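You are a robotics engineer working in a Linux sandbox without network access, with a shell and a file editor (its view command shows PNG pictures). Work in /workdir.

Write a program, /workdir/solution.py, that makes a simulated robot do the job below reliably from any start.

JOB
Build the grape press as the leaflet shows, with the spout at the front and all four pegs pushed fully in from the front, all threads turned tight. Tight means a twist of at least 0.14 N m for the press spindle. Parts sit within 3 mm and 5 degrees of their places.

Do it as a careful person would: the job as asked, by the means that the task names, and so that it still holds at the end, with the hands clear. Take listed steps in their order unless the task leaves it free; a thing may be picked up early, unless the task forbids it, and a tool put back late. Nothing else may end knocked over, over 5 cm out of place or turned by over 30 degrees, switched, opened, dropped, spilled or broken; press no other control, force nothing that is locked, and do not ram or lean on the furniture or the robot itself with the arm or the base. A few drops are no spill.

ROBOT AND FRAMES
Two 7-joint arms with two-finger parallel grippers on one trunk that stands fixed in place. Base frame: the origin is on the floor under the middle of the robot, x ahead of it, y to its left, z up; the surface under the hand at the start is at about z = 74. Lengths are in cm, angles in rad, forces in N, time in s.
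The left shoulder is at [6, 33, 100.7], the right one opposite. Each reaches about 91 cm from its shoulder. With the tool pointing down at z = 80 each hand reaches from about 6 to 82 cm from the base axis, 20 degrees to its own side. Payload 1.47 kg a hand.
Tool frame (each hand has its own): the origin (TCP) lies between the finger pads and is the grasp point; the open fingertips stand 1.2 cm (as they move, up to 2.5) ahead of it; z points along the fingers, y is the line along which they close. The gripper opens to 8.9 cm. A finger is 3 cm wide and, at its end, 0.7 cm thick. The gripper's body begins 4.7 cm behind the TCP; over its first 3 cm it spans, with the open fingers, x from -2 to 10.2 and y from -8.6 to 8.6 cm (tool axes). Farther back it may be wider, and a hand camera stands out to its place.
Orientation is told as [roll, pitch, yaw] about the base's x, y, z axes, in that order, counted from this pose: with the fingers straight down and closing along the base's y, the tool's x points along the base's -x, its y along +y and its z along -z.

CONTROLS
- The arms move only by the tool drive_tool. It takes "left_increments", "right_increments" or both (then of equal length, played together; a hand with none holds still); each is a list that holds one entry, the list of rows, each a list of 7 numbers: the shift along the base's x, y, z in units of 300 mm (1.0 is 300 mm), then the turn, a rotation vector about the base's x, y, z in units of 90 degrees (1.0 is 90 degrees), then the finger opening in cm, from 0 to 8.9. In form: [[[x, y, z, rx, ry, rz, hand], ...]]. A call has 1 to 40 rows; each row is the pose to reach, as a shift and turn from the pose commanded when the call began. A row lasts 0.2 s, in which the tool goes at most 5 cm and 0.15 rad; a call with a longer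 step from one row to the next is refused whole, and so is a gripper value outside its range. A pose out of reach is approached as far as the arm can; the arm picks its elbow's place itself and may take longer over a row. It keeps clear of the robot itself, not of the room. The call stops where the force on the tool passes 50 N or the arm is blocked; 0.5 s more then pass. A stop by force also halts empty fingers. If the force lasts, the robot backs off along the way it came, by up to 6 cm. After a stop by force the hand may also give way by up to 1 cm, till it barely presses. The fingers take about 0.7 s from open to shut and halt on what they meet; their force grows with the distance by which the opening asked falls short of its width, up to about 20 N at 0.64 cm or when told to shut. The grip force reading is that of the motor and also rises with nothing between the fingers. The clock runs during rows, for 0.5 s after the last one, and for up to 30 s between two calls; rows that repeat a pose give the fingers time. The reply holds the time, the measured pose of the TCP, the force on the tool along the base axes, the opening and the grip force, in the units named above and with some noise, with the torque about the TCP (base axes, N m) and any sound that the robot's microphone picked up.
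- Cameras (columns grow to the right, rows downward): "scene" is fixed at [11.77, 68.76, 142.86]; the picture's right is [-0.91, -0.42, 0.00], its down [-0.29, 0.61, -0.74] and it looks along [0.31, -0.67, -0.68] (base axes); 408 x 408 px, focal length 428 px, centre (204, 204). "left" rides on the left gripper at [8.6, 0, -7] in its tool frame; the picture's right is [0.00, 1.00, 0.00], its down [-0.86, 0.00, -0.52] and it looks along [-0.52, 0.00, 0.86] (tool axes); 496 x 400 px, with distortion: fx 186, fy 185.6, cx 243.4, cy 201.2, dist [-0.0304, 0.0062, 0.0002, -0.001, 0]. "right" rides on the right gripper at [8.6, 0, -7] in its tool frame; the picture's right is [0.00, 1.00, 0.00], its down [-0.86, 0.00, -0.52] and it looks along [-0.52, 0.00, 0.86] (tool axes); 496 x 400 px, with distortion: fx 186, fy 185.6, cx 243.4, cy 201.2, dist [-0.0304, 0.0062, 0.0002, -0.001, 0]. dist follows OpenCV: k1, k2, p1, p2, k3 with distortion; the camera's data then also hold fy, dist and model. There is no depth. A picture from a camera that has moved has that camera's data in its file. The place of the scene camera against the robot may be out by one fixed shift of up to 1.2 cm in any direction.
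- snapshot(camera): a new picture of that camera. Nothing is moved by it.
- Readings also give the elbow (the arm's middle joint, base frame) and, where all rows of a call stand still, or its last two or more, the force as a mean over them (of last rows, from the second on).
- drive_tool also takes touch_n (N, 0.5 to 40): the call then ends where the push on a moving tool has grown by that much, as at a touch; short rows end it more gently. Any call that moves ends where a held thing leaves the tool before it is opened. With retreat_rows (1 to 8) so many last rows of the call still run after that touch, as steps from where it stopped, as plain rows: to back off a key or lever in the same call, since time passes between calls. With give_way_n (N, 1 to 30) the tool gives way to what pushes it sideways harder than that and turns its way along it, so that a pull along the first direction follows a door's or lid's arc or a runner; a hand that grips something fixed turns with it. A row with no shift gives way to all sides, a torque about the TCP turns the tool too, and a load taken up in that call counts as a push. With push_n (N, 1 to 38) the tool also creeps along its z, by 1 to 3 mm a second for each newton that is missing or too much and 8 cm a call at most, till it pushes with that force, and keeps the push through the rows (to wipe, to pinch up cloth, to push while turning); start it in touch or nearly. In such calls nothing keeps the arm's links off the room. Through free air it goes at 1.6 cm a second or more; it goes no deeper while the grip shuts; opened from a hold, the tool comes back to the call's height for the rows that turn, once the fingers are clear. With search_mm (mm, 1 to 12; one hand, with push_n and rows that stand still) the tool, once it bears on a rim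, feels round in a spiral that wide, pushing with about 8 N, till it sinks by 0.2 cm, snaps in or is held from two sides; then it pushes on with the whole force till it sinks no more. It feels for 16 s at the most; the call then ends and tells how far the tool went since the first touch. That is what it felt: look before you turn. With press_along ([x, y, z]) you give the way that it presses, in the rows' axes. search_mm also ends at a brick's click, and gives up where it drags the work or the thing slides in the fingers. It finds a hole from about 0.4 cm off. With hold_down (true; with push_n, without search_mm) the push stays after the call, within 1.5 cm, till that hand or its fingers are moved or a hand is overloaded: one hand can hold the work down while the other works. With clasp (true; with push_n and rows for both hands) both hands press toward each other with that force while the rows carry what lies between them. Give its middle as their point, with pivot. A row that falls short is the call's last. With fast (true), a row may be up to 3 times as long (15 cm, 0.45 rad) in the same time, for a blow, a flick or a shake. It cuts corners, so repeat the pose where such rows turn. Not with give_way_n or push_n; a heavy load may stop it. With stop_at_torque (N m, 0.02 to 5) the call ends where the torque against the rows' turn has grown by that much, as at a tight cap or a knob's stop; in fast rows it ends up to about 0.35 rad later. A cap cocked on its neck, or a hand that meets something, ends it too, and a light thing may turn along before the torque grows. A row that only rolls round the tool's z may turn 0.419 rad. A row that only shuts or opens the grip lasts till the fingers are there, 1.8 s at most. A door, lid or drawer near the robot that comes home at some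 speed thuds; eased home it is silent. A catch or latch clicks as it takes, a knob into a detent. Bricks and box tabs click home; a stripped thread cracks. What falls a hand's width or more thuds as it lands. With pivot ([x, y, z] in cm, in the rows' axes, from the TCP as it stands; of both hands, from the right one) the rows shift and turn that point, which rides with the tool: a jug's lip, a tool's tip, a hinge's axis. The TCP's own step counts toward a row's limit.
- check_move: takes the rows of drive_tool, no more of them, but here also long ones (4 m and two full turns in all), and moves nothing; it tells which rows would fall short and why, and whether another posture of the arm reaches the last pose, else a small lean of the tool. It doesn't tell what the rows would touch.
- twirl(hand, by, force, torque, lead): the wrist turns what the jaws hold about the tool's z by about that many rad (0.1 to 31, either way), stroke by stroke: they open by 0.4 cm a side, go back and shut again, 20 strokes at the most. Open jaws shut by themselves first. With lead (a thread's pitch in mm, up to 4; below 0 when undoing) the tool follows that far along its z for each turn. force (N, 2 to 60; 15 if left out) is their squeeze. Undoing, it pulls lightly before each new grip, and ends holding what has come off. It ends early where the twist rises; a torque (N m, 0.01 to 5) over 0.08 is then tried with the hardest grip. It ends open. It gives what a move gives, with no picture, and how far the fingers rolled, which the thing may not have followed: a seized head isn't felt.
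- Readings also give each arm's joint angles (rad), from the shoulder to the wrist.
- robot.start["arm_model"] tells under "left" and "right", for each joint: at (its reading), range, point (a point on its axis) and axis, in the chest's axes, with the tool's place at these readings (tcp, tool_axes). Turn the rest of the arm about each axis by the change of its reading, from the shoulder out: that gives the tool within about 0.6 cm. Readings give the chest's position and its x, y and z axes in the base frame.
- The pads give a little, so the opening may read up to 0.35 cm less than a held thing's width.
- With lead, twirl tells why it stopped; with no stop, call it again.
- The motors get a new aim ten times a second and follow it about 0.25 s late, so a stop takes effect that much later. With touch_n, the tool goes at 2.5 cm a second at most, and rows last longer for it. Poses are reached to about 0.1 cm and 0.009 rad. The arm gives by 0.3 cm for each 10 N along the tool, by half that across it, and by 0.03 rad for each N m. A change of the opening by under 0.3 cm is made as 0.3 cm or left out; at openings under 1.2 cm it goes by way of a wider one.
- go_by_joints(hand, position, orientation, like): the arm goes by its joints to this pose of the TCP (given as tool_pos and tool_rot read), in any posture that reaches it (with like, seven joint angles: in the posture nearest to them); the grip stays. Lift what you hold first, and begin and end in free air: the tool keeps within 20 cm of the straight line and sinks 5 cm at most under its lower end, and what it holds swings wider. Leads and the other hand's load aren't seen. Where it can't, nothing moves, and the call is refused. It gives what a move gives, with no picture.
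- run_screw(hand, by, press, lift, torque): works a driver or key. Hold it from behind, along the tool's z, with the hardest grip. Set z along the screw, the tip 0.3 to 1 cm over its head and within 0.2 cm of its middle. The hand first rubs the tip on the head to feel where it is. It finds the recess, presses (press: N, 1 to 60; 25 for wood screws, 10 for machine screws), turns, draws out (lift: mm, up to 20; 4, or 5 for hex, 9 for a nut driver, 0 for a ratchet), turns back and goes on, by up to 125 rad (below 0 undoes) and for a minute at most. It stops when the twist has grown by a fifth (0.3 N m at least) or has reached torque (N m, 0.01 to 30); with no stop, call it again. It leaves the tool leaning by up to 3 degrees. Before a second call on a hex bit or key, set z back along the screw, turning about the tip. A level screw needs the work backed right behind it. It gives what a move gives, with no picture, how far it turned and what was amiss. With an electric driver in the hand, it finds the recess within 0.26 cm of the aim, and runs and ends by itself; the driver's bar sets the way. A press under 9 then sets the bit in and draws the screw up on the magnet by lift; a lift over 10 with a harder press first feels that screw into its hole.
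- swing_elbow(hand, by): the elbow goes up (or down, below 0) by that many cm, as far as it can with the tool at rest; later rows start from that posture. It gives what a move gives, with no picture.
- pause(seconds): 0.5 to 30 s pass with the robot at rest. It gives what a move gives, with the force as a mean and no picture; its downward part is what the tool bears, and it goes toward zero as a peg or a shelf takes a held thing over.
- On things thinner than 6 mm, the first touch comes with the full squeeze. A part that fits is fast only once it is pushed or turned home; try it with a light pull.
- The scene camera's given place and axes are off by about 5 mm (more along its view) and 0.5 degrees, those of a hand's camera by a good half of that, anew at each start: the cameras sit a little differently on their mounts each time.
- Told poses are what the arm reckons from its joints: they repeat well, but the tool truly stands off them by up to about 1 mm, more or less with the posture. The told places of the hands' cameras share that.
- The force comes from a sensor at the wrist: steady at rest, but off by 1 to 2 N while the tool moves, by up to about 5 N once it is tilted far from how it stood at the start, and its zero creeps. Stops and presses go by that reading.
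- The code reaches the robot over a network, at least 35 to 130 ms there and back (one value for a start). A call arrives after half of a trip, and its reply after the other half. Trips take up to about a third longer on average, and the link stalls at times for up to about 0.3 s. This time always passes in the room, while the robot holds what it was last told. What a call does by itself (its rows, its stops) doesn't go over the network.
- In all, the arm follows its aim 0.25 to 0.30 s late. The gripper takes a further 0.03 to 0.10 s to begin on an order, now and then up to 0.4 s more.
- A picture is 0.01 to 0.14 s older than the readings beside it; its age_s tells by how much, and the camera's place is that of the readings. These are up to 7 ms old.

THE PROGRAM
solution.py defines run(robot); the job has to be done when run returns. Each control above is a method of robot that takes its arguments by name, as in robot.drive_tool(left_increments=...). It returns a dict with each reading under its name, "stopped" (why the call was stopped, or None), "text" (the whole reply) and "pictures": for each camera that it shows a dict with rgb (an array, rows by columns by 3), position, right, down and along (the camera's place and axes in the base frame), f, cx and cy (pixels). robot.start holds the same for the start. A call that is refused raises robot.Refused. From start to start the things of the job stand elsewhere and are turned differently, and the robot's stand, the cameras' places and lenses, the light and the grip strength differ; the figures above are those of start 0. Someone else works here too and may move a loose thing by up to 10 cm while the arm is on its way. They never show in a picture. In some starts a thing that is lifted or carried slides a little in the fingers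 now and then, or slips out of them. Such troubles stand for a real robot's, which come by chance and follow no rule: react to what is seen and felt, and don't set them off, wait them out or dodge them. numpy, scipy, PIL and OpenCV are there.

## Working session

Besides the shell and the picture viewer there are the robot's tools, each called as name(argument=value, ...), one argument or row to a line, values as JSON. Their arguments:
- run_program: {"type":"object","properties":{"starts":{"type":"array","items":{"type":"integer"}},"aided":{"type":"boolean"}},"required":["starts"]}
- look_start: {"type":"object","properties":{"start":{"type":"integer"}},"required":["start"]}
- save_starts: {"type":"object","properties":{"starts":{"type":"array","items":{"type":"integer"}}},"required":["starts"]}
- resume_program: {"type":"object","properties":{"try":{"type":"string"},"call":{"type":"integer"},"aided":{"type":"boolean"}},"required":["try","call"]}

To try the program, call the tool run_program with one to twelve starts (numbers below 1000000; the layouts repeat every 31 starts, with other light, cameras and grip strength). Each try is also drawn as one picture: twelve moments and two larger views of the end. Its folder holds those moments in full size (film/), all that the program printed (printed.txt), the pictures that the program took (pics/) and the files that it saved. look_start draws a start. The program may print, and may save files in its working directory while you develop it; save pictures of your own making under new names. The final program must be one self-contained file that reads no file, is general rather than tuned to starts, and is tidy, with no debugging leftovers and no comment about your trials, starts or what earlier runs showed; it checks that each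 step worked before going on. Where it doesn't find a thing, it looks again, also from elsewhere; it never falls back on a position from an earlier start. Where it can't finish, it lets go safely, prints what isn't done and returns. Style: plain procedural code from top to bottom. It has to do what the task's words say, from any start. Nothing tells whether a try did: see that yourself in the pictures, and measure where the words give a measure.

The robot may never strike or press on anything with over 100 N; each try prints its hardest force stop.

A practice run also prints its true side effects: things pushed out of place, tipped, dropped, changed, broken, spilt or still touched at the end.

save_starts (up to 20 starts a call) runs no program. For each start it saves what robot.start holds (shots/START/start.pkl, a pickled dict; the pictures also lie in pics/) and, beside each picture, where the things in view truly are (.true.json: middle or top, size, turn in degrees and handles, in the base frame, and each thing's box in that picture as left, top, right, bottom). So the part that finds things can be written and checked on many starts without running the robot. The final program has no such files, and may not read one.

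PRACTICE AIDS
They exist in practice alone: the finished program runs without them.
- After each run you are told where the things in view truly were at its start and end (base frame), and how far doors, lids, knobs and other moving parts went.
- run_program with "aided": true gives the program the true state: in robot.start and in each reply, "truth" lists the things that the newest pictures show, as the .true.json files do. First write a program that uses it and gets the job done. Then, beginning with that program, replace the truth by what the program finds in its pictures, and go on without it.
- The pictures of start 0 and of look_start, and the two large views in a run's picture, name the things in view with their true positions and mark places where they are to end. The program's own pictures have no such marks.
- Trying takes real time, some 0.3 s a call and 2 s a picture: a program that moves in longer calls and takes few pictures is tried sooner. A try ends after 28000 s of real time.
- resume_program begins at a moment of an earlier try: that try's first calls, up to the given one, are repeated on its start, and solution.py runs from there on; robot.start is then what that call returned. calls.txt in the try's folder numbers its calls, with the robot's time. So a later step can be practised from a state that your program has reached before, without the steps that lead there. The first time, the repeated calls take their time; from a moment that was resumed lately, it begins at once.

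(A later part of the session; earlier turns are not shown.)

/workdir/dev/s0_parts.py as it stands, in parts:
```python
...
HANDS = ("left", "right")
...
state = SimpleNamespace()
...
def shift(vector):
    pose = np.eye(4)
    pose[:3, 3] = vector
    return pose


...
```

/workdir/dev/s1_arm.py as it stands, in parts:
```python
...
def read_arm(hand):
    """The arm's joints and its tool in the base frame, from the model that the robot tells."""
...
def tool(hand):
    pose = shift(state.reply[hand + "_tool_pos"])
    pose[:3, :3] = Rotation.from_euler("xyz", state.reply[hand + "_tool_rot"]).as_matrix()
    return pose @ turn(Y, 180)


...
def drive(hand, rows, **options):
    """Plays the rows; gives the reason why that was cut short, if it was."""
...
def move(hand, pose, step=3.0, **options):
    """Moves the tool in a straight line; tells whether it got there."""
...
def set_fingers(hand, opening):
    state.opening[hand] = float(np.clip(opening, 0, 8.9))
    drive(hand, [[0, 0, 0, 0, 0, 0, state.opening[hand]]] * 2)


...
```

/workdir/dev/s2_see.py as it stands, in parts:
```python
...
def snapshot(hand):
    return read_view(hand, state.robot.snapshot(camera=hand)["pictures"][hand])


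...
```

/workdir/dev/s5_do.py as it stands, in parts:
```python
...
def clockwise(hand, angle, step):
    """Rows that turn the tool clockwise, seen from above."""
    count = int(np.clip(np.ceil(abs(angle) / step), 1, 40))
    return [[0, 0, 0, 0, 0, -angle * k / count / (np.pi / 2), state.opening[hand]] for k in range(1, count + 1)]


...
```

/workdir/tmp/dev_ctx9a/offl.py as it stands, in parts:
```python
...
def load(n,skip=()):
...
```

```bash
cd /workdir; ls runs/034_start131 runs/034_start131/pics | head -30; ls runs/034_start131/pics | wc -l; tail -150 runs/034_start131/calls.txt | cut -c1-220
```

```text
runs/034_start131:
calls.txt
film
film.png
pics
printed.txt
solution.py

runs/034_start131/pics:
000_left.json
000_left.png
000_right.json
000_right.png
000_scene.json
000_scene.png
021_left.json
021_left.png
029_left.json
029_left.png
033_left.json
033_left.png
035_left.json
035_left.png
037_left.json
037_left.png
043_left.json
043_left.png
047_left.json
047_left.png
049_left.json
154
565 913.1 s drive_tool
566 914.7 s drive_tool
567 916.2 s drive_tool
568 917.5 s go_by_joints
569 919.7 s go_by_joints
570 921.6 s go_by_joints
571 923.5 s drive_tool
572 926.0 s drive_tool
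573 927.7 s drive_tool
574 929.2 s go_by_joints
575 930.7 s go_by_joints
576 932.2 s go_by_joints
577 934.4 s go_by_joints
578 936.9 s go_by_joints
579 939.1 s drive_tool
580 940.9 s go_by_joints
581 943.1 s go_by_joints
582 944.5 s go_by_joints
583 944.6 s snapshot
584 946.4 s drive_tool
585 947.4 s drive_tool
586 949.6 s drive_tool
587 951.0 s drive_tool
588 955.3 s drive_tool
589 956.9 s drive_tool
590 958.5 s drive_tool
591 958.6 s snapshot
592 961.0 s drive_tool
593 962.0 s drive_tool
594 964.0 s drive_tool
595 965.6 s drive_tool
596 970.2 s drive_tool
597 971.8 s drive_tool
598 973.4 s drive_tool
599 973.5 s snapshot
600 976.2 s drive_tool
601 977.2 s drive_tool
602 979.4 s drive_tool
603 981.0 s drive_tool
604 984.8 s drive_tool
605 986.4 s drive_tool
606 988.0 s drive_tool
607 988.1 s snapshot
608 990.8 s drive_tool
609 991.8 s drive_tool
610 993.8 s drive_tool
611 995.0 s drive_tool
612 998.8 s drive_tool
613 1000.0 s drive_tool
614 1001.6 s drive_tool
615 1001.7 s snapshot
616 1004.3 s drive_tool
617 1005.4 s drive_tool
618 1007.4 s drive_tool
619 1008.8 s drive_tool
620 1013.2 s drive_tool
621 1014.6 s drive_tool
622 1016.2 s drive_tool
623 1016.3 s snapshot
624 1018.8 s drive_tool
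625 1019.9 s drive_tool
626 1021.9 s drive_tool
627 1023.1 s drive_tool
628 1027.3 s drive_tool
629 1028.7 s drive_tool
630 1030.4 s drive_tool
631 1030.5 s snapshot
632 1033.0 s drive_tool
633 1034.1 s drive_tool
634 1036.3 s drive_tool
635 1037.5 s drive_tool
636 1042.9 s drive_tool
637 1044.1 s drive_tool
638 1045.7 s drive_tool
639 1045.8 s snapshot
640 1048.4 s drive_tool
641 1049.4 s drive_tool
642 1051.4 s drive_tool
643 1052.8 s drive_tool
644 1057.5 s drive_tool
645 1059.1 s drive_tool
646 1060.7 s drive_tool
647 1060.8 s snapshot
648 1063.2 s drive_tool
649 1064.3 s drive_tool
650 1066.3 s drive_tool
651 1067.7 s drive_tool
652 1071.9 s drive_tool
653 1073.5 s drive_tool
654 1075.1 s drive_tool
655 1075.2 s snapshot
656 1077.7 s drive_tool
657 1078.7 s drive_tool
658 1080.9 s drive_tool
659 1082.1 s drive_tool
660 1086.3 s drive_tool
661 1087.5 s drive_tool
662 1089.1 s drive_tool
663 1089.2 s snapshot
664 1091.7 s drive_tool
665 1092.7 s drive_tool
666 1094.9 s drive_tool
667 1096.1 s drive_tool
668 1100.4 s drive_tool
669 1101.6 s drive_tool
670 1103.2 s drive_tool
671 1103.3 s snapshot
672 1105.7 s drive_tool
673 1106.7 s drive_tool
674 1109.0 s drive_tool
675 1110.2 s drive_tool
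676 1114.4 s drive_tool
677 1116.0 s drive_tool
678 1117.6 s drive_tool
679 1117.7 s snapshot
680 1120.2 s drive_tool
681 1121.2 s drive_tool
682 1123.4 s drive_tool
683 1124.8 s drive_tool
684 1128.6 s drive_tool
685 1129.8 s drive_tool
686 1131.4 s drive_tool
687 1131.5 s snapshot
688 1133.9 s drive_tool
689 1134.9 s drive_tool
690 1137.2 s drive_tool
691 1138.6 s drive_tool
692 1143.2 s drive_tool
693 1144.4 s drive_tool
694 1146.0 s drive_tool
695 1146.1 s snapshot
696 1148.5 s drive_tool
697 1149.6 s drive_tool
698 1151.8 s drive_tool
699 1153.0 s drive_tool
700 1156.8 s drive_tool
701 1158.5 s drive_tool
702 1160.2 s drive_tool
703 1160.3 s snapshot
704 1162.9 s drive_tool
705 1163.9 s drive_tool
706 1165.9 s drive_tool
707 1167.1 s drive_tool
708 1170.9 s drive_tool
709 1172.5 s drive_tool
710 1174.2 s drive_tool
711 1175.9 s go_by_joints
712 1178.2 s go_by_joints
713 1179.7 s go_by_joints
714 1182.0 s go_by_joints
```

View /workdir/runs/034_start131/film.png

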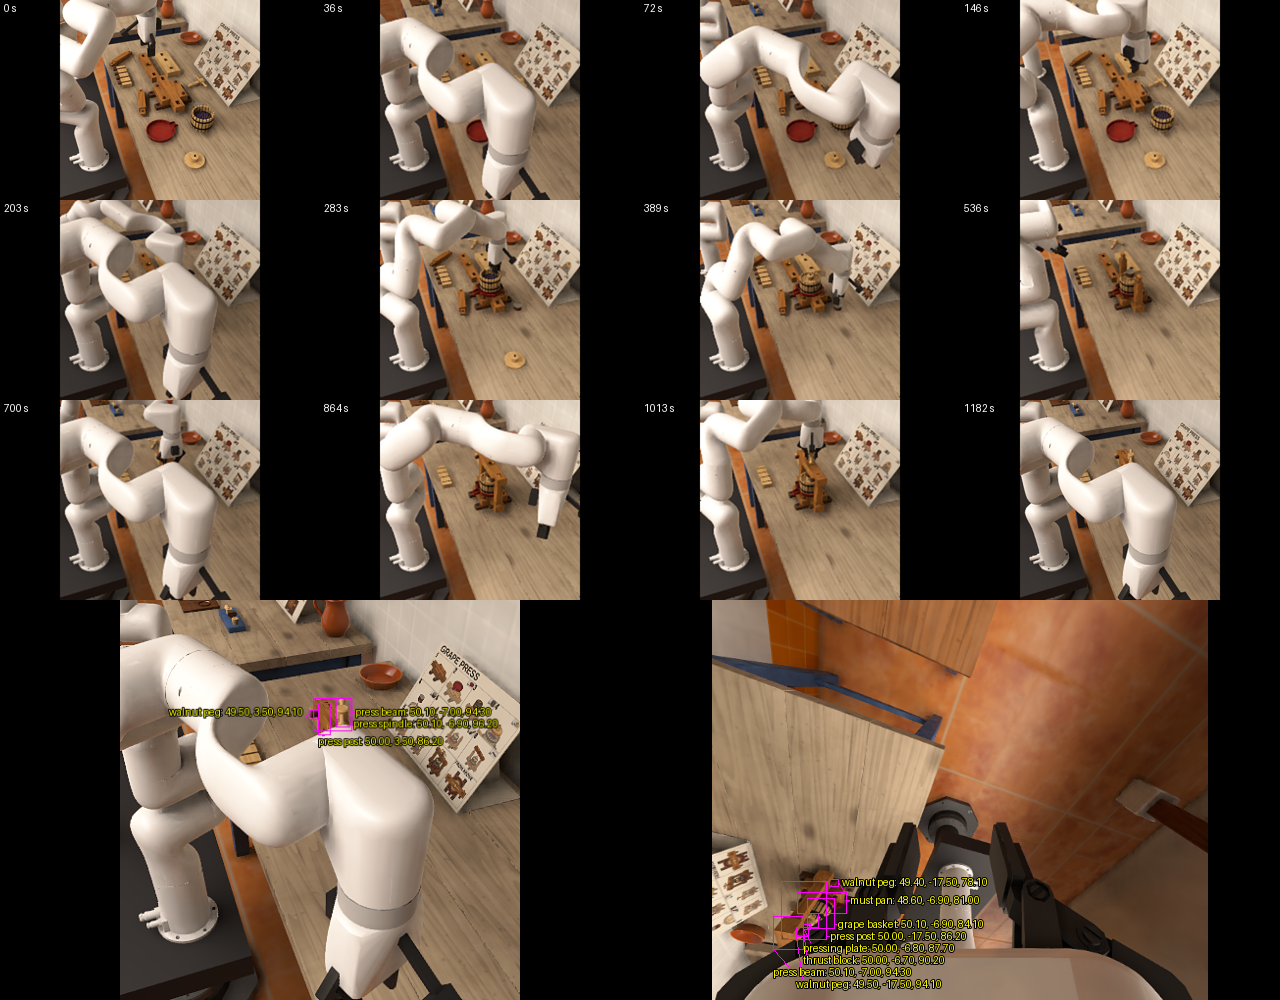

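```bash
cd /workdir; python3 - <<'EOF'
import glob,json,cv2,numpy as np
fs=sorted(glob.glob('runs/034_start131/pics/*.png'))[-16:]
ims=[]
for f in fs:
    j=json.load(open(f[:-4]+'.json'));print(f.split('/')[-1],np.round(j['position'],2),np.round(j['right'],2))
    im=cv2.imread(f)[60:300,120:370].copy();cv2.putText(im,f.split('/')[-1][:3],(3,15),0,.5,(0,255,255),1);ims.append(im)
cv2.imwrite('tmp/a.png',np.vstack([np.hstack(ims[i:i+4]) for i in range(0,16,4)]))
EOF
for s in 124 126 127 128 129 132 133; do echo $s; awk '{print $1,$2,$4}' runs/034_start$s/calls.txt | tail -125 | awk '{d=$2-p;p=$2; if($3=="snapshot")printf("\n%s:",$1); else if($3=="drive_tool") printf(" %.1f",d); else printf(" j")}' | tail -5; echo; done
```

```text
637_right.png [ 54.69   0.64 117.84] [ 0.77 -0.64  0.06]
646_right.png [ 46.8  -14.81 116.09] [-0.91  0.4   0.01]
654_right.png [ 47.15 -14.92 115.99] [-0.94  0.35 -0.  ]
662_right.png [ 47.15 -14.96 114.55] [-0.93  0.36  0.  ]
670_right.png [ 47.26 -14.85 114.81] [-0.94  0.35  0.  ]
679_right.png [ 47.12 -14.96 114.63] [-0.93  0.36 -0.  ]
687_right.png [ 47.12 -14.89 114.57] [-0.93  0.36 -0.  ]
695_right.png [ 47.05 -14.71 114.7 ] [-0.93  0.37 -0.01]
703_right.png [ 47.17 -15.08 114.75] [-0.93  0.36  0.  ]
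712_right.png [ 47.16 -14.83 114.77] [-0.93  0.36 -0.01]
720_right.png [ 47.08 -14.89 114.69] [-0.93  0.36  0.  ]
728_right.png [ 47.06 -14.94 114.63] [-0.93  0.36 -0.  ]
736_right.png [ 47.13 -14.88 114.71] [-0.93  0.36 -0.  ]
745_right.png [ 46.95 -14.89 114.59] [-0.93  0.37 -0.  ]
753_right.png [ 47.09 -14.97 114.75] [-0.93  0.36  0.  ]
761_right.png [ 47.07 -14.96 114.56] [-0.93  0.36 -0.  ]
124
645: 2.6 1.3 2.1 1.5 4.0 1.7 1.7
653: 2.5 1.1 2.1 1.9 3.8 1.3 1.7
661: 2.6 1.1 2.2 1.9 3.9 1.3 1.6
669: 2.5 1.1 2.3 1.3 3.8 11.7 1.3 1.6
678: 2.5 1.1 2.1 1.5 0.9 2.7 1.7 1.7 1.8 j j j j 1.9 2.7 1.7 1.3 j j j 1.9 2.6 1.7 j j j j
126
635: 2.4 1.2 2.0 1.5 4.2 1.6 1.7
643: 2.5 1.0 2.0 1.5 3.8 1.2 1.6
651: 2.6 1.0 2.3 1.2 4.2 1.2 1.7
659: 2.5 1.0 2.1 1.7 4.0 1.5 1.6
667: 2.5 1.0 2.0 1.2 0.9 8.0 1.3 1.6 1.9 j j j j 1.8 2.6 1.6 j j j j j j 1.0 j j j j j 2.0 2.6 1.6 j j j j j
127
500: 2.4 0.9 2.2 1.2 4.1 1.8 1.6
508: 2.5 1.0 2.2 1.3 4.2 1.6 1.6
516: 2.4 1.0 2.2 1.3 4.6 1.2 1.5
524: 2.4 0.9 2.2 1.2 4.0 1.1 1.6
532: 2.4 1.0 2.2 1.5 4.1 9.7 1.5 1.6 j j j 1.7 j j j j j j 2.0 2.4 1.5 1.6 j j j 1.9 2.4 1.6 j j j j j
128
678: 2.4 1.1 2.2 1.2 4.2 1.2 1.6
686: 2.5 1.0 2.2 1.2 4.1 1.2 1.6
694: 2.4 1.0 2.3 1.4 4.2 1.6 1.6
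702: 2.5 1.0 2.2 1.2 4.3 1.2 1.6
710: 2.4 1.0 2.2 1.5 4.1 8.3 1.3 1.7 1.9 j j j j 1.8 2.6 1.6 1.5 j j j 2.0 2.4 1.6 j j j j j
129
566: 2.7 1.3 2.1 1.3 3.9 1.3 1.7
574: 2.6 1.1 2.1 1.3 5.5 1.3 1.7
582: 2.6 1.1 2.3 1.5 4.7 1.3 1.7
590: 2.6 1.1 2.4 1.2 3.9 1.6 1.7
598: 2.6 1.2 2.1 1.3 3.9 5.6 1.7 1.7 2.1 j j j 2.1 2.7 1.7 1.7 j j j 2.9 2.7 1.8 j j j j j j
132
539: 2.4 1.0 2.2 1.3 3.9 1.6 1.6
547: 2.5 1.0 2.2 1.3 3.8 1.2 1.6
555: 2.5 0.9 2.0 1.2 3.8 1.2 1.6
563: 2.4 1.0 2.2 1.4 3.8 1.4 1.6
571: 2.5 1.1 2.2 1.2 3.7 8.3 1.2 1.5 2.0 j j j 2.0 2.6 1.5 1.5 j j j 1.8 2.6 1.5 j j j j j j
133
498: 2.4 1.0 2.2 1.4 3.8 1.4 1.5
506: 2.4 1.0 2.0 1.4 4.2 1.2 1.5
514: 2.4 1.0 2.0 1.4 4.6 1.2 1.6
522: 2.4 1.0 2.2 1.8 5.0 1.3 1.6
530: 2.4 1.0 2.2 1.4 3.7 6.3 1.2 1.6 2.0 j j j j 1.8 2.6 1.6 1.4 j j j 1.8 2.7 1.6 j j j j j
```

View /workdir/tmp/a.png

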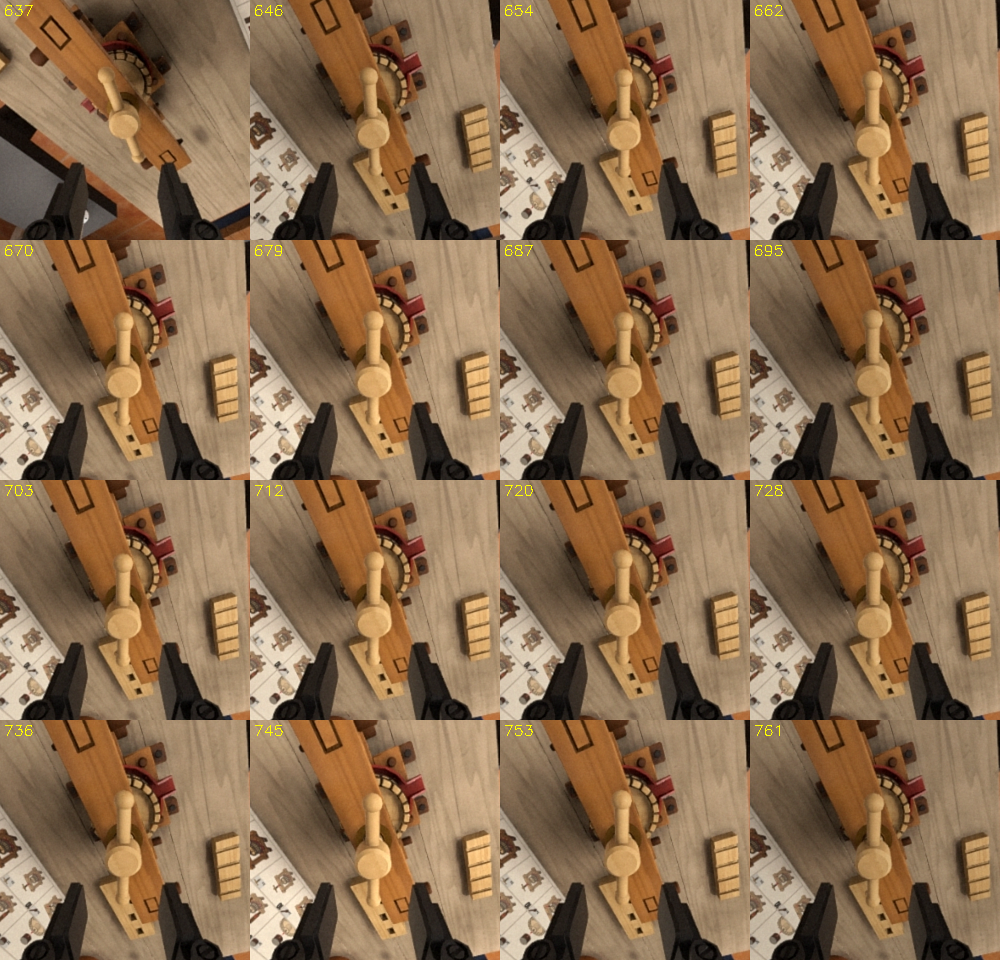

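```bash
cd /workdir; python3 - <<'EOF'
import glob,json,cv2,numpy as np
for s in (124,126,127,128,129,131,132,133):
    fs=sorted(glob.glob('runs/034_start%d/pics/*.json'%s))[-(19 if s==131 else 13):]
    print(s,' '.join('%s%s:%.2f'%(f.split('/')[-1][:3],f.split('/')[-1][4],json.load(open(f))['position'][2]) for f in fs))
EOF
sed -n 500,584p runs/034_start131/calls.txt | awk '{d=$2-p;p=$2; if($4=="snapshot")printf("\n%s:",$1); else if($4=="drive_tool") printf(" %s=%.1f",$1,d); else printf(" j")}'; echo; cat dev/exp.sh; ls tmp/*.py dev/*.py | tr '\n' ' '
```

```text
124 613r:115.04 622l:89.95 636l:111.98 642l:116.59 670r:117.83 678r:117.36 686r:116.86 695r:116.56 703r:116.23 711r:115.88 719r:115.45 728r:115.06 737r:114.93
126 601r:114.22 611l:97.95 624l:118.30 629l:116.66 656r:118.09 664r:117.53 672r:117.14 681r:116.83 689r:116.45 697r:115.97 705r:115.85 714r:115.44 722r:115.21
127 470r:104.09 475r:119.37 483r:90.35 498r:90.50 502r:116.69 526l:118.46 534l:117.53 543l:117.15 551l:116.76 559l:116.33 568l:115.88 576l:115.54 584l:115.23
128 642r:92.87 647r:119.31 659l:91.98 678l:108.52 685l:118.99 710r:118.34 719r:117.66 727r:117.03 735r:116.67 743r:116.14 752r:115.99 760r:115.51 768r:115.22
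129 539r:104.04 544r:119.37 550r:98.02 562r:118.12 567r:111.10 595l:118.01 604l:117.37 612l:116.92 620l:116.64 629l:116.29 637l:115.86 645l:115.52 654l:115.14
131 592l:89.82 605l:112.37 611l:116.70 637r:117.84 646r:116.09 654r:115.99 662r:114.55 670r:114.81 679r:114.63 687r:114.57 695r:114.70 703r:114.75 712r:114.77 720r:114.69 728r:114.63 736r:114.71 745r:114.59 753r:114.75 761r:114.56
132 507r:104.13 513r:119.41 523l:89.89 539l:112.07 546l:118.88 572r:118.19 580r:117.58 588r:116.87 597r:116.73 605r:116.24 613r:115.83 621r:115.69 630r:115.22
133 460r:104.39 465r:114.34 476l:89.83 491l:112.08 498l:118.95 524r:118.37 533r:117.59 541r:117.12 549r:116.69 558r:116.22 566r:115.98 574r:115.72 583r:115.23
 500=804.4 j j j j 505=1.3 506=2.3 507=1.1 508=0.8 509=2.2 510=1.0 511=0.9 512=4.6 513=1.5 514=1.6 515=1.2 516=1.6 517=1.9 j j 520=1.2 521=7.4 522=2.5 523=1.6
524: 525=1.2 j j j
529: j j j j 534=2.2 j j j j
539: 540=1.2 541=2.4 542=1.4 543=1.4 j j j j 548=1.4 549=3.9 550=1.2 551=1.6
552: 553=1.4 j j j j
558: 559=1.7 j j j j 564=1.8 565=2.7 566=1.6 567=1.5 j j j 571=1.9 572=2.5 573=1.7 j j j j j 579=2.2 j j j
583: 584=1.8
#!/bin/bash
# exp.sh file : modules + experiment
cd /workdir/dev; cat s0_parts.py s1_arm.py s2_see.py s3_find.py s4_plan.py s5_do.py $1 > ../solution.py; python3 -m py_compile ../solution.py
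dev/collect.py dev/colours.py dev/cover.py dev/cover2.py dev/crop.py dev/debug.py dev/e1.py dev/ex2.py dev/ex3.py dev/exlib.py dev/exp12.py dev/exp14.py dev/gather.py dev/label.py dev/m_vis.py dev/measure.py dev/mont.py dev/offl.py dev/ovc.py dev/rings.py dev/s0_parts.py dev/s1_arm.py dev/s2_see.py dev/s3_find.py dev/s4_plan.py dev/s5_do.py dev/scat.py dev/selfcol.py dev/show.py dev/show2.py dev/showsurvey.py dev/sub.py dev/t1.py dev/t2.py dev/t3.py dev/t4.py dev/t5.py dev/t6.py dev/t7.py dev/t8.py dev/t9.py dev/track.py dev/tri.py tmp/b1.py tmp/b2.py tmp/b3.py tmp/e.py tmp/e2.py tmp/e3.py tmp/ed.py tmp/final_034.py tmp/g.py tmp/g1.py tmp/inj.py tmp/m1.py tmp/n1.py tmp/n2.py tmp/n3.py tmp/n4.py tmp/p1.py tmp/p2.py tmp/p3.py tmp/q1.py tmp/q2.py tmp/q3.py tmp/q4.py tmp/q5.py tmp/q6.py tmp/q7.py tmp/q8.py tmp/s1.py tmp/s2.py tmp/s3.py tmp/t.py tmp/top.py tmp/tr.py tmp/unused.py 
```

```bash
cd /workdir; for r in runs/03[0-3]_*; do echo "$r $(grep -h ' stroke ' $r/log.txt | sed -E 's/.*stroke (True|False).* z ([0-9.]+) .*/\2/' | tr '\n' ' ')"; done
```

```text
runs/030_start10 103.78 103.36 102.97 102.62 102.13 101.82 101.53 101.3 
runs/030_start11 103.94 103.52 103.07 102.66 102.23 101.97 101.6 101.28 
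runs/030_start12 103.77 103.33 102.82 102.58 102.25 101.85 101.5 101.15 
runs/030_start13 103.69 103.37 102.89 102.51 102.18 101.78 101.49 101.14 
runs/030_start14 103.76 103.37 102.9 102.63 102.22 101.93 101.46 101.13 
runs/030_start3 103.89 103.33 102.89 102.51 102.14 101.86 101.58 101.03 
runs/030_start7 103.54 103.21 102.91 102.5 102.11 101.82 101.47 101.02 
runs/030_start8 103.88 103.47 103.04 102.66 102.31 102.07 101.64 101.2 
runs/031_start15 
runs/031_start16 103.75 103.43 102.92 102.7 102.25 102.01 101.68 101.23 
runs/031_start17 103.55 103.22 102.8 102.42 102.09 101.77 101.39 101.16 
runs/031_start18 
runs/031_start19 
runs/031_start20 103.77 103.41 102.78 102.46 102.23 101.79 101.45 101.05 
runs/031_start21 103.95 103.53 103.13 102.87 102.48 102.17 101.76 101.35 
runs/031_start22 
runs/032_start23 103.54 103.21 102.83 102.49 102.16 101.85 101.53 101.18 
runs/032_start24 
runs/032_start25 103.83 103.47 102.75 102.36 101.99 101.74 101.2 100.96 101.07 
runs/032_start26 103.86 103.41 102.96 102.57 102.13 101.85 101.51 101.08 
runs/032_start27 103.79 103.33 102.94 102.56 102.17 101.87 101.53 101.12 
runs/032_start28 103.8 103.51 103.07 102.77 102.33 101.92 101.6 101.3 
runs/032_start29 103.59 103.21 102.76 102.46 102.1 101.73 101.39 101.01 
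runs/032_start30 103.86 103.54 103.0 102.67 102.26 101.84 101.51 101.17 101.1 
runs/033_start32 103.81 103.46 103.13 102.66 102.33 101.97 101.66 101.28 
runs/033_start37 103.76 103.31 102.91 102.62 102.29 101.95 101.58 101.12 
runs/033_start46 103.61 103.37 102.84 102.61 102.1 101.77 101.42 101.15 
runs/033_start49 103.84 103.51 102.98 102.55 102.15 101.86 101.52 101.09 
runs/033_start50 103.84 103.47 102.91 102.56 102.1 101.76 101.45 101.0 101.02 
runs/033_start51 103.71 103.34 102.96 102.62 102.21 101.84 101.53 101.19 
runs/033_start53 103.78 103.36 102.86 102.4 102.05 101.75 101.35 101.07 
runs/033_start55 103.51 103.12 102.87 102.5 102.15 101.82 101.43 101.04 
```

```bash
cd /workdir; cat dev/ex3.py | head -70; python3 - <<'EOF'
import glob,json,cv2,numpy as np
fs=sorted(glob.glob('runs/034_start131/pics/*.png'))[-19:-12]
ims=[]
for f in fs[:6]:
    im=cv2.resize(cv2.imread(f)[20:320,90:400],None,fx=1.5,fy=1.5,interpolation=cv2.INTER_CUBIC);cv2.putText(im,f.split('/')[-1][:3],(3,15),0,.5,(0,255,255),1);ims.append(im)
cv2.imwrite('tmp/a.png',np.vstack([np.hstack(ims[i:i+3]) for i in range(0,6,3)]))
EOF
```

```text
def restore(robot,f):
    d=_pickle.load(open(f,'rb'));state.robot=robot;state.reply=robot.start if 'left_tool_pos' in robot.start else d['reply']
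    state.arms={h:read_arm(h) for h in HANDS};state.things=[]
    for k,p,ft,b in d['things']:
        t=new_thing(k,p);t.fitted=ft;t.belief=b;t.merit=.6;state.things.append(t)
    state.clutter=[new_thing(k,p) for k,p in d['clutter']];state.mounts=d['mounts'];state.tints=d['tints'];state.table=d['table'];state.cameras=d['cameras']
    state.opening={h:0. for h in HANDS};state.load={h:None for h in HANDS};state.lost=[];state.shunned=[];state.surveys=1;state.stale=False
    state.idle={h:np.full((1,3),999.) for h in HANDS}
    state.parked={h:skeleton(h,postures(h,PARKED[h][None,None],[])[0][0])[1][0] for h in HANDS}
    return d
def T(tag,cams=('scene',)):
    tr=[t for c in cams for t in state.robot.snapshot(camera=c).get('truth') or []]
    _log('TRUTH',tag,sorted({(t['name'][-6:],*t['centre'],t['yaw']) for t in tr if t['centre'][2]>87.5 and 'leaf' not in t['name']}),{h:state.reply[h+'_wrist_force'] for h in HANDS})
```

View /workdir/tmp/a.png

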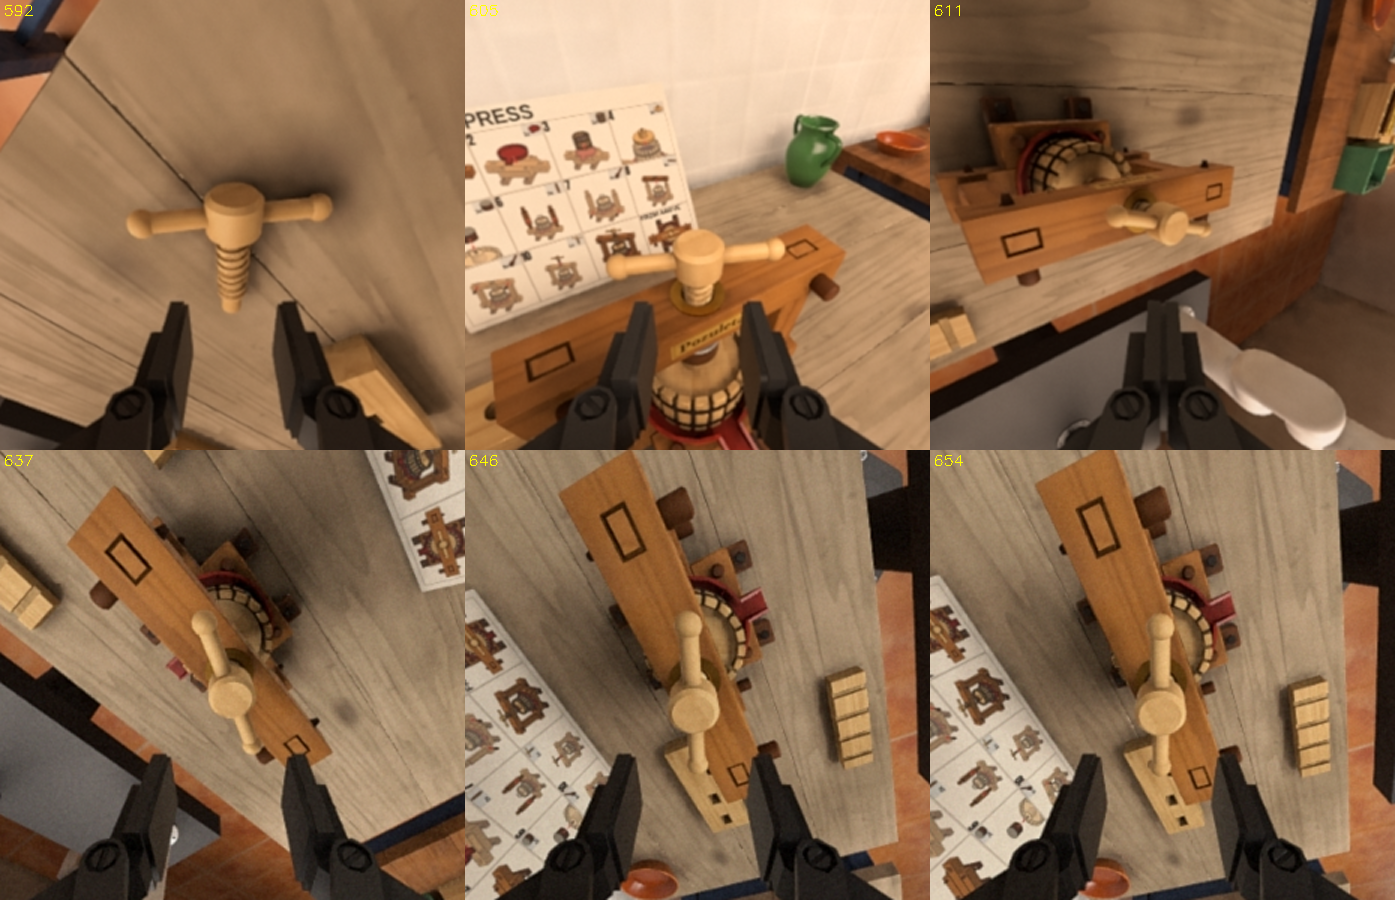

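```bash
cd /workdir; cat > dev/ex4.py <<'EOF'

def init(robot):
    state.robot,state.reply=robot,robot.start
    state.arms={h:read_arm(h) for h in HANDS};state.opening={h:0. for h in HANDS};state.load={h:None for h in HANDS}
def T(tag,cams=('right',)):
    tr=[t for c in cams for t in state.robot.snapshot(camera=c).get('truth') or []]
    print('TRUTH',tag,[(t['name'][-7:],t['centre'],t['yaw'],t.get('tilt')) for t in tr if t['name'][-4:] in('ndle','beam','lock')])
def R(tag,h='right'):
    r=state.reply;print(tag,r['t'],r[h+'_tool_pos'],r[h+'_wrist_force'],r[h+'_torque'],r[h+'_grip_width'],r['stopped'],[l[:200] for l in r['text'].split('\n') if not l.startswith(('left_','right_','chest','t:'))])
def run(robot):
    init(robot);h='right';R('start');T('before')
    state.opening[h]=0;set_fingers(h,0);R('shut');T('shut')
    for k in range(3):
        drive(h,clockwise(h,np.pi/3,0.2),push_n=4,stop_at_torque=0.08);R('turn');T('turn')
    set_fingers(h,4.8);R('open');T('open')
EOF
dev/exp.sh ex4.py
```

```text
(no output)
```

resume_program(
  try="034_start131",
  call=586,
  aided=true,
)

```text
start 131: the program ran to its end; ended at 959 s after 11 calls; force stops 0; side effects: none; picture: runs/035_start131/film.png
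truly, at the start (base frame, cm): must pan middle [38.6, -27.7, 75.0], turned 106.0 degrees; grape basket middle [57.4, -29.6, 77.7], turned -90.0 degrees; pressing plate middle [45.0, -48.1, 76.1], turned 109.0 degrees; thrust block middle [60.6, -18.7, 75.2], turned -81.0 degrees; press beam middle [48.0, 22.8, 75.9], turned -90.0 degrees; press post middle [35.1, -6.1, 75.6], turned -13.0 degrees; walnut peg middle [31.1, 25.8, 76.5], turned -92.0 degrees; walnut peg middle [30.8, 16.6, 76.5], turned -92.0 degrees; press post middle [34.9, 38.0, 75.6], turned 125.0 degrees; walnut peg middle [31.0, 21.2, 76.5], turned -92.0 degrees; walnut peg middle [30.6, 12.0, 76.5], turned -92.0 degrees; press spindle middle [67.9, -1.0, 75.3], turned 97.0 degrees; peg holder middle [31.9, 18.9, 75.3], turned -92.0 degrees; post holder middle [59.5, 22.0, 75.9], turned -90.0 degrees
truly, at the end (base frame, cm): must pan middle [48.6, -6.9, 81.0], turned -88.0 degrees; grape basket middle [50.1, -6.9, 84.1], turned -60.0 degrees; pressing plate middle [49.9, -6.8, 87.7], turned 157.0 degrees; thrust block middle [49.9, -6.8, 90.2], turned -64.0 degrees; press beam middle [50.1, -7.0, 94.3], turned -90.0 degrees; press post middle [50.0, -17.5, 86.2], turned 90.0 degrees; walnut peg middle [49.5, 3.5, 94.1], turned -90.0 degrees; walnut peg middle [49.4, -17.5, 78.1], turned -90.0 degrees; press post middle [50.0, 3.5, 86.2], turned 90.0 degrees; walnut peg middle [49.5, -17.5, 94.1], turned -90.0 degrees; walnut peg middle [49.4, 3.5, 78.1], turned -90.0 degrees; press spindle middle [50.2, -7.0, 96.2], turned -111.0 degrees; press leaflet middle [85.3, -2.5, 87.3], turned -90.0 degrees; post holder middle [59.5, 22.0, 75.9], turned -90.0 degrees; peg holder middle [31.9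, 18.9, 75.3], turned -92.0 degrees
start 949.6 [50.22, -6.97, 102.34] [0.2, 0.0, 0.5] [0.0, 0.03, 0.01] 4.76 None ["right joints allow a turn about the tool's z of: [3.665, -2.443]"]
TRUTH before [('t block', [50.0, -6.8, 90.2], -64.0, 0), ('ss beam', [50.1, -7.0, 94.3], -90.0, 0), ('spindle', [50.0, -6.9, 96.2], 70.0, 0)]
shut 951.5 [50.22, -6.97, 102.32] [0.2, -0.1, 0.3] [0.01, 0.04, 0.01] 3.2 None ["right joints allow a turn about the tool's z of: [3.665, -2.443]"]
TRUTH shut [('t block', [50.0, -6.8, 90.2], -64.0, 0), ('ss beam', [50.1, -7.0, 94.3], -90.0, 0), ('spindle', [50.1, -7.0, 96.3], 70.0, 1)]
turn 953.4 [50.31, -6.98, 102.34] [0.3, -0.7, 4.7] [-0.11, 0.0, 0.02] 3.2 None ["right joints allow a turn about the tool's z of: [2.618, -3.491]"]
TRUTH turn [('t block', [50.0, -6.8, 90.2], -64.0, 0), ('ss beam', [50.2, -7.0, 94.3], -90.0, 0), ('spindle', [50.3, -6.9, 96.3], 10.0, 1)]
turn 955.3 [50.23, -6.95, 102.33] [0.1, -0.7, 4.9] [-0.05, 0.07, 0.01] 3.2 None ["right joints allow a turn about the tool's z of: [1.571, -4.538]"]
TRUTH turn [('t block', [49.9, -6.8, 90.2], -64.0, 0), ('ss beam', [50.2, -7.0, 94.3], -90.0, 1), ('spindle', [50.3, -6.9, 96.3], -50.0, 1)]
turn 957.4 [50.21, -6.88, 102.31] [-0.5, -0.2, 4.5] [-0.04, 0.11, 0.01] 3.2 None ["right joints allow a turn about the tool's z of: [0.524, -5.585]"]
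TRUTH turn [('t block', [50.0, -6.8, 90.2], -64.0, 0), ('ss beam', [50.2, -7.0, 94.3], -90.0, 0), ('spindle', [50.2, -7.0, 96.3], -110.0, 1)]
open 959.2 [50.19, -6.87, 102.31] [0.2, 0.1, 0.1] [-0.01, 0.04, 0.01] 4.76 None ["right joints allow a turn about the tool's z of: [0.524, -5.585]"]
TRUTH open [('t block', [49.9, -6.8, 90.2], -64.0, 0), ('ss beam', [50.1, -7.0, 94.3], -90.0, 0), ('spindle', [50.2, -7.0, 96.2], -111.0, 0)]
```

```bash
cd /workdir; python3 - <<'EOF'
s=open('/workdir/dev/ex4.py').read()
s=s[:s.index('def run(')]
open('/workdir/dev/ex4lib.py','w').write(s)
open('/workdir/dev/ex4.py','w').write(s+'''def run(robot):
    init(robot);h='left';C=('left','scene');R('start',h);print(tool(h).round(2));T('before',C[:1])
    p=tool(h)
    move(h,shift(-3.3*Z)@p,0.2,touch_n=4);R('feel',h);T('feel',C[:1])
    set_fingers(h,3.65);R('open',h);T('open',C[:1])
    move(h,tool(h)@shift(-7*Z),1.5);R('back',h);T('back',C[:1])
''')
EOF
dev/exp.sh ex4.py
```

```text
(no output)
```

resume_program(
  try="034_start131",
  call=548,
  aided=true,
)

```text
start 131: the program ran to its end; ended at 893 s after 7 calls; force stops 0; side effects: none; picture: runs/036_start131/film.png
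truly, at the start (base frame, cm): must pan middle [38.6, -27.7, 75.0], turned 106.0 degrees; grape basket middle [57.4, -29.6, 77.7], turned -90.0 degrees; pressing plate middle [45.0, -48.1, 76.1], turned 109.0 degrees; thrust block middle [60.6, -18.7, 75.2], turned -81.0 degrees; press beam middle [48.0, 22.8, 75.9], turned -90.0 degrees; press post middle [35.1, -6.1, 75.6], turned -13.0 degrees; walnut peg middle [31.1, 25.8, 76.5], turned -92.0 degrees; walnut peg middle [30.8, 16.6, 76.5], turned -92.0 degrees; press post middle [34.9, 38.0, 75.6], turned 125.0 degrees; walnut peg middle [31.0, 21.2, 76.5], turned -92.0 degrees; walnut peg middle [30.6, 12.0, 76.5], turned -92.0 degrees; press spindle middle [67.9, -1.0, 75.3], turned 97.0 degrees; peg holder middle [31.9, 18.9, 75.3], turned -92.0 degrees; post holder middle [59.5, 22.0, 75.9], turned -90.0 degrees
truly, at the end (base frame, cm): must pan middle [48.6, -6.9, 81.0], turned -88.0 degrees; grape basket middle [50.1, -6.9, 84.1], turned -60.0 degrees; pressing plate middle [49.9, -6.8, 87.7], turned 157.0 degrees; thrust block middle [50.0, -6.8, 90.2], turned -64.0 degrees; press beam middle [50.1, -7.0, 94.3], turned -90.0 degrees; press post middle [50.0, -17.5, 86.2], turned 90.0 degrees; walnut peg middle [49.4, 3.5, 94.1], turned -90.0 degrees; walnut peg middle [49.4, -17.5, 78.1], turned -90.0 degrees; press post middle [50.0, 3.5, 86.2], turned 90.0 degrees; walnut peg middle [49.4, -17.5, 94.1], turned -90.0 degrees; walnut peg middle [49.4, 3.5, 78.1], turned -89.0 degrees; press spindle middle [50.1, -7.0, 99.1], turned 69.0 degrees; peg holder middle [31.9, 18.9, 75.3], turned -92.0 degrees; post holder middle [59.5, 22.0, 75.9], turned -90.0 degrees
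start 886.3 [48.44, -5.99, 102.78] [1.2, -0.4, -0.5] [0.0, 0.04, -0.05] 2.04 None ["left joints allow a turn about the tool's z of: [2.967, -3.491]"]
[[  0.22  -0.5    0.84  48.44]
 [ -0.13  -0.87  -0.48  -5.99]
 [  0.97  -0.    -0.26 102.78]
 [  0.     0.     0.     1.  ]]
TRUTH before [('t block', [50.0, -6.8, 90.2], -64.0, 0), ('ss beam', [50.1, -7.0, 94.3], -90.0, 0), ('spindle', [50.3, -7.0, 101.8], 71.0, 4)]
feel 890.2 [48.47, -5.95, 100.38] [0.8, -0.6, 0.4] [-0.05, -0.06, -0.04] 2.04 stopped in row 16 (left hand): the force on the tool changed by as much as was asked; the commanded pose now lies on the row's line, as far along as the tool got ["left joints allow a turn about the tool's z of: [5.411, -4.712]", "stopped in row 16 (left hand): the force on the tool changed by as much as was asked; the commanded pose now lies on the row's line, as far along as the tool got"]
TRUTH feel [('t block', [50.0, -6.8, 90.2], -64.0, 0), ('ss beam', [50.1, -7.0, 94.3], -90.0, 0), ('spindle', [50.3, -7.0, 99.4], 71.0, 4)]
open 891.5 [48.44, -5.95, 100.34] [1.2, -0.7, -0.6] [-0.03, -0.01, -0.02] 3.64 None ["left joints allow a turn about the tool's z of: [5.411, -4.712]"]
TRUTH open [('t block', [50.0, -6.8, 90.2], -64.0, 0), ('ss beam', [50.1, -7.0, 94.3], -90.0, 0), ('spindle', [50.1, -7.0, 99.1], 69.0, 0)]
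back 893.1 [42.53, -2.57, 102.21] [1.2, -0.6, -0.3] [-0.03, 0.01, -0.04] 3.64 None ["left joints allow a turn about the tool's z of: [2.793, -3.316]"]
TRUTH back [('t block', [50.0, -6.8, 90.2], -64.0, 0), ('ss beam', [50.1, -7.0, 94.3], -90.0, 0), ('spindle', [50.1, -7.0, 99.1], 69.0, 0)]
```

```bash
cd /workdir; python3 - <<'EOF'
import glob,cv2,numpy as np
fs=['runs/034_start131/pics/605_left.png',sorted(glob.glob('runs/036_start131/pics/*left.png'))[-1]]
cv2.imwrite('tmp/a.png',np.hstack([cv2.resize(cv2.imread(f)[100:300,140:350],None,fx=2.5,fy=2.5,interpolation=cv2.INTER_CUBIC) for f in fs]))
s=open('/workdir/dev/ex4lib.py').read()
open('/workdir/dev/ex4.py','w').write(s+'''def S(tag,h='right'):
    r=state.reply;tr=state.robot.snapshot(camera=h).get('truth') or []
    print(tag,r[h+'_tool_pos'],r[h+'_wrist_force'],r[h+'_torque'][2],r[h+'_grip_width'],str(r['stopped'])[:20],[(t['centre'],t['yaw'],t.get('tilt')) for t in tr if t['name'][-4:] in('ndle','beam')],[l[:80] for l in r['text'].split('\\n') if 'sound' in l or 'heard' in l])
def run(robot):
    init(robot);h='right';set_fingers(h,0);S('shut')
    p=tool(h)
    for z in (1.0,1.8,2.4,2.7,3.0,3.3,3.6,4.0):
        ok=move(h,shift(z*Z)@p,0.1,touch_n=4);S('up%.1f'%z)
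        if not ok: break
    for z in (3.3,3.0,2.7,2.4,2.0):
        ok=move(h,shift(z*Z)@p,0.1,touch_n=4);S('dn%.1f'%z)
        if not ok: break
    for k in range(2):
        drive(h,clockwise(h,np.pi/2,0.2),push_n=4,stop_at_torque=0.08);S('turn')
    set_fingers(h,4.8);S('open')
''')
EOF
dev/exp.sh ex4.py
```

```text
(no output)
```

View /workdir/tmp/a.png

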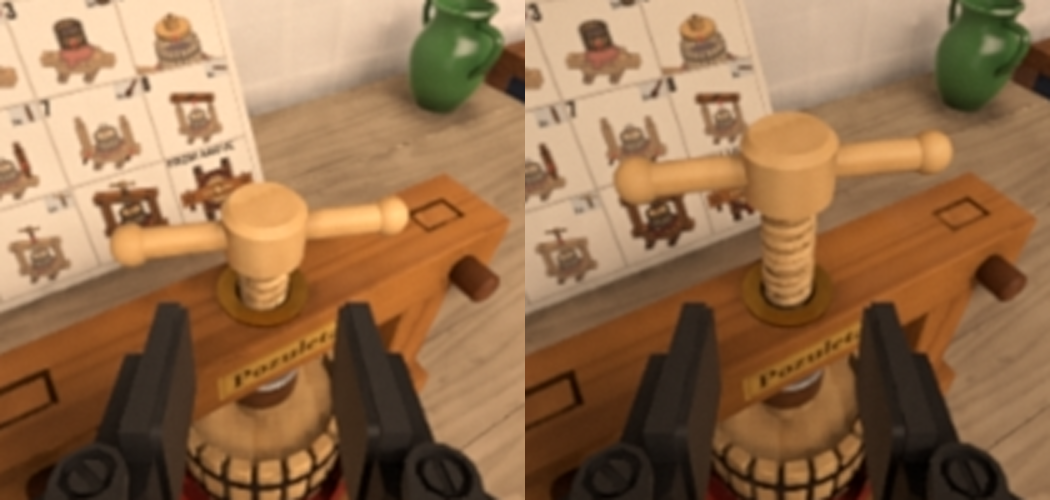

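resume_program(
  try="034_start131",
  call=586,
  aided=true,
)

```text
start 131: the program ran to its end; ended at 973 s after 24 calls; force stops 0; side effects: none; picture: runs/037_start131/film.png
truly, at the start (base frame, cm): must pan middle [38.6, -27.7, 75.0], turned 106.0 degrees; grape basket middle [57.4, -29.6, 77.7], turned -90.0 degrees; pressing plate middle [45.0, -48.1, 76.1], turned 109.0 degrees; thrust block middle [60.6, -18.7, 75.2], turned -81.0 degrees; press beam middle [48.0, 22.8, 75.9], turned -90.0 degrees; press post middle [35.1, -6.1, 75.6], turned -13.0 degrees; walnut peg middle [31.1, 25.8, 76.5], turned -92.0 degrees; walnut peg middle [30.8, 16.6, 76.5], turned -92.0 degrees; press post middle [34.9, 38.0, 75.6], turned 125.0 degrees; walnut peg middle [31.0, 21.2, 76.5], turned -92.0 degrees; walnut peg middle [30.6, 12.0, 76.5], turned -92.0 degrees; press spindle middle [67.9, -1.0, 75.3], turned 97.0 degrees; peg holder middle [31.9, 18.9, 75.3], turned -92.0 degrees; post holder middle [59.5, 22.0, 75.9], turned -90.0 degrees
truly, at the end (base frame, cm): must pan middle [48.6, -6.9, 81.0], turned -88.0 degrees; grape basket middle [50.1, -6.9, 84.1], turned -60.0 degrees; pressing plate middle [49.9, -6.8, 87.7], turned 157.0 degrees; thrust block middle [50.0, -6.8, 90.2], turned -64.0 degrees; press beam middle [50.0, -7.0, 94.3], turned -90.0 degrees; press post middle [50.0, -17.5, 86.2], turned 90.0 degrees; walnut peg middle [49.4, 3.5, 94.1], turned -90.0 degrees; walnut peg middle [49.4, -17.5, 78.1], turned -90.0 degrees; press post middle [50.0, 3.5, 86.2], turned 90.0 degrees; walnut peg middle [49.4, -17.5, 94.1], turned -90.0 degrees; walnut peg middle [49.4, 3.5, 78.1], turned -90.0 degrees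; press spindle middle [50.0, -7.0, 98.8], turned -109.0 degrees; press leaflet middle [85.3, -2.5, 87.3], turned -90.0 degrees; post holder middle [59.5, 22.0, 75.9], turned -90.0 degrees; peg holder middle [31.9, 18.9, 75.3], turned -92.0 degrees
shut [50.22, -6.97, 102.32] [0.3, 0.0, 0.5] 0.02 3.2 None [([50.1, -7.0, 94.3], -90.0, 0), ([50.1, -7.0, 96.3], 70.0, 1)] []
up1.0 [50.17, -6.98, 103.41] [0.1, 0.1, -0.2] 0.0 3.2 None [([50.1, -7.0, 94.3], -90.0, 0), ([50.1, -7.0, 97.3], 70.0, 1)] []
up1.8 [50.26, -6.96, 104.01] [0.2, 0.1, -0.3] 0.0 3.2 None [([50.1, -7.0, 94.3], -90.0, 0), ([50.2, -7.0, 98.0], 70.0, 1)] []
up2.4 [50.28, -6.96, 104.76] [0.3, 0.2, -0.2] 0.0 3.2 None [([50.1, -7.0, 94.3], -90.0, 0), ([50.2, -7.0, 98.7], 70.0, 1)] []
up2.7 [50.21, -6.93, 104.99] [-0.1, 0.3, 0.4] 0.0 3.2 stopped in row 3 (ri [([50.1, -7.0, 94.3], -90.0, 0), ([50.1, -7.0, 99.2], 70.0, 0)] []
dn3.3 [50.18, -6.99, 105.63] [0.3, 0.0, -0.4] 0.01 3.2 None [([50.0, -7.0, 94.3], -90.0, 0), ([50.1, -7.1, 99.8], 70.0, 0)] []
dn3.0 [50.25, -7.06, 105.31] [0.4, 0.1, -0.1] 0.01 3.2 None [([50.0, -7.0, 94.3], -90.0, 0), ([50.2, -7.1, 99.5], 70.0, 0)] []
dn2.7 [50.2, -6.91, 105.03] [0.0, -0.4, 0.2] 0.0 3.2 None [([50.1, -7.0, 94.3], -90.0, 1), ([50.1, -7.0, 99.2], 70.0, 1)] []
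dn2.4 [50.23, -6.92, 105.03] [0.0, -0.1, 0.5] 0.0 3.2 stopped in row 4 (ri [([50.1, -7.0, 94.3], -90.0, 1), ([50.1, -7.0, 99.2], 71.0, 1)] []
turn [50.18, -6.93, 104.84] [-0.8, -1.9, 3.5] 0.04 3.2 None [([50.1, -7.0, 94.3], -90.0, 0), ([50.1, -7.0, 99.0], -19.0, 0)] []
turn [50.18, -6.9, 104.64] [-0.7, -2.1, 3.5] -0.01 3.2 None [([50.1, -6.9, 94.3], -90.0, 0), ([50.1, -6.9, 98.8], -109.0, 0)] []
open [50.23, -6.85, 104.54] [0.3, -0.1, 0.2] 0.01 4.76 None [([50.0, -7.0, 94.3], -90.0, 0), ([50.0, -7.0, 98.8], -109.0, 0)] []
```

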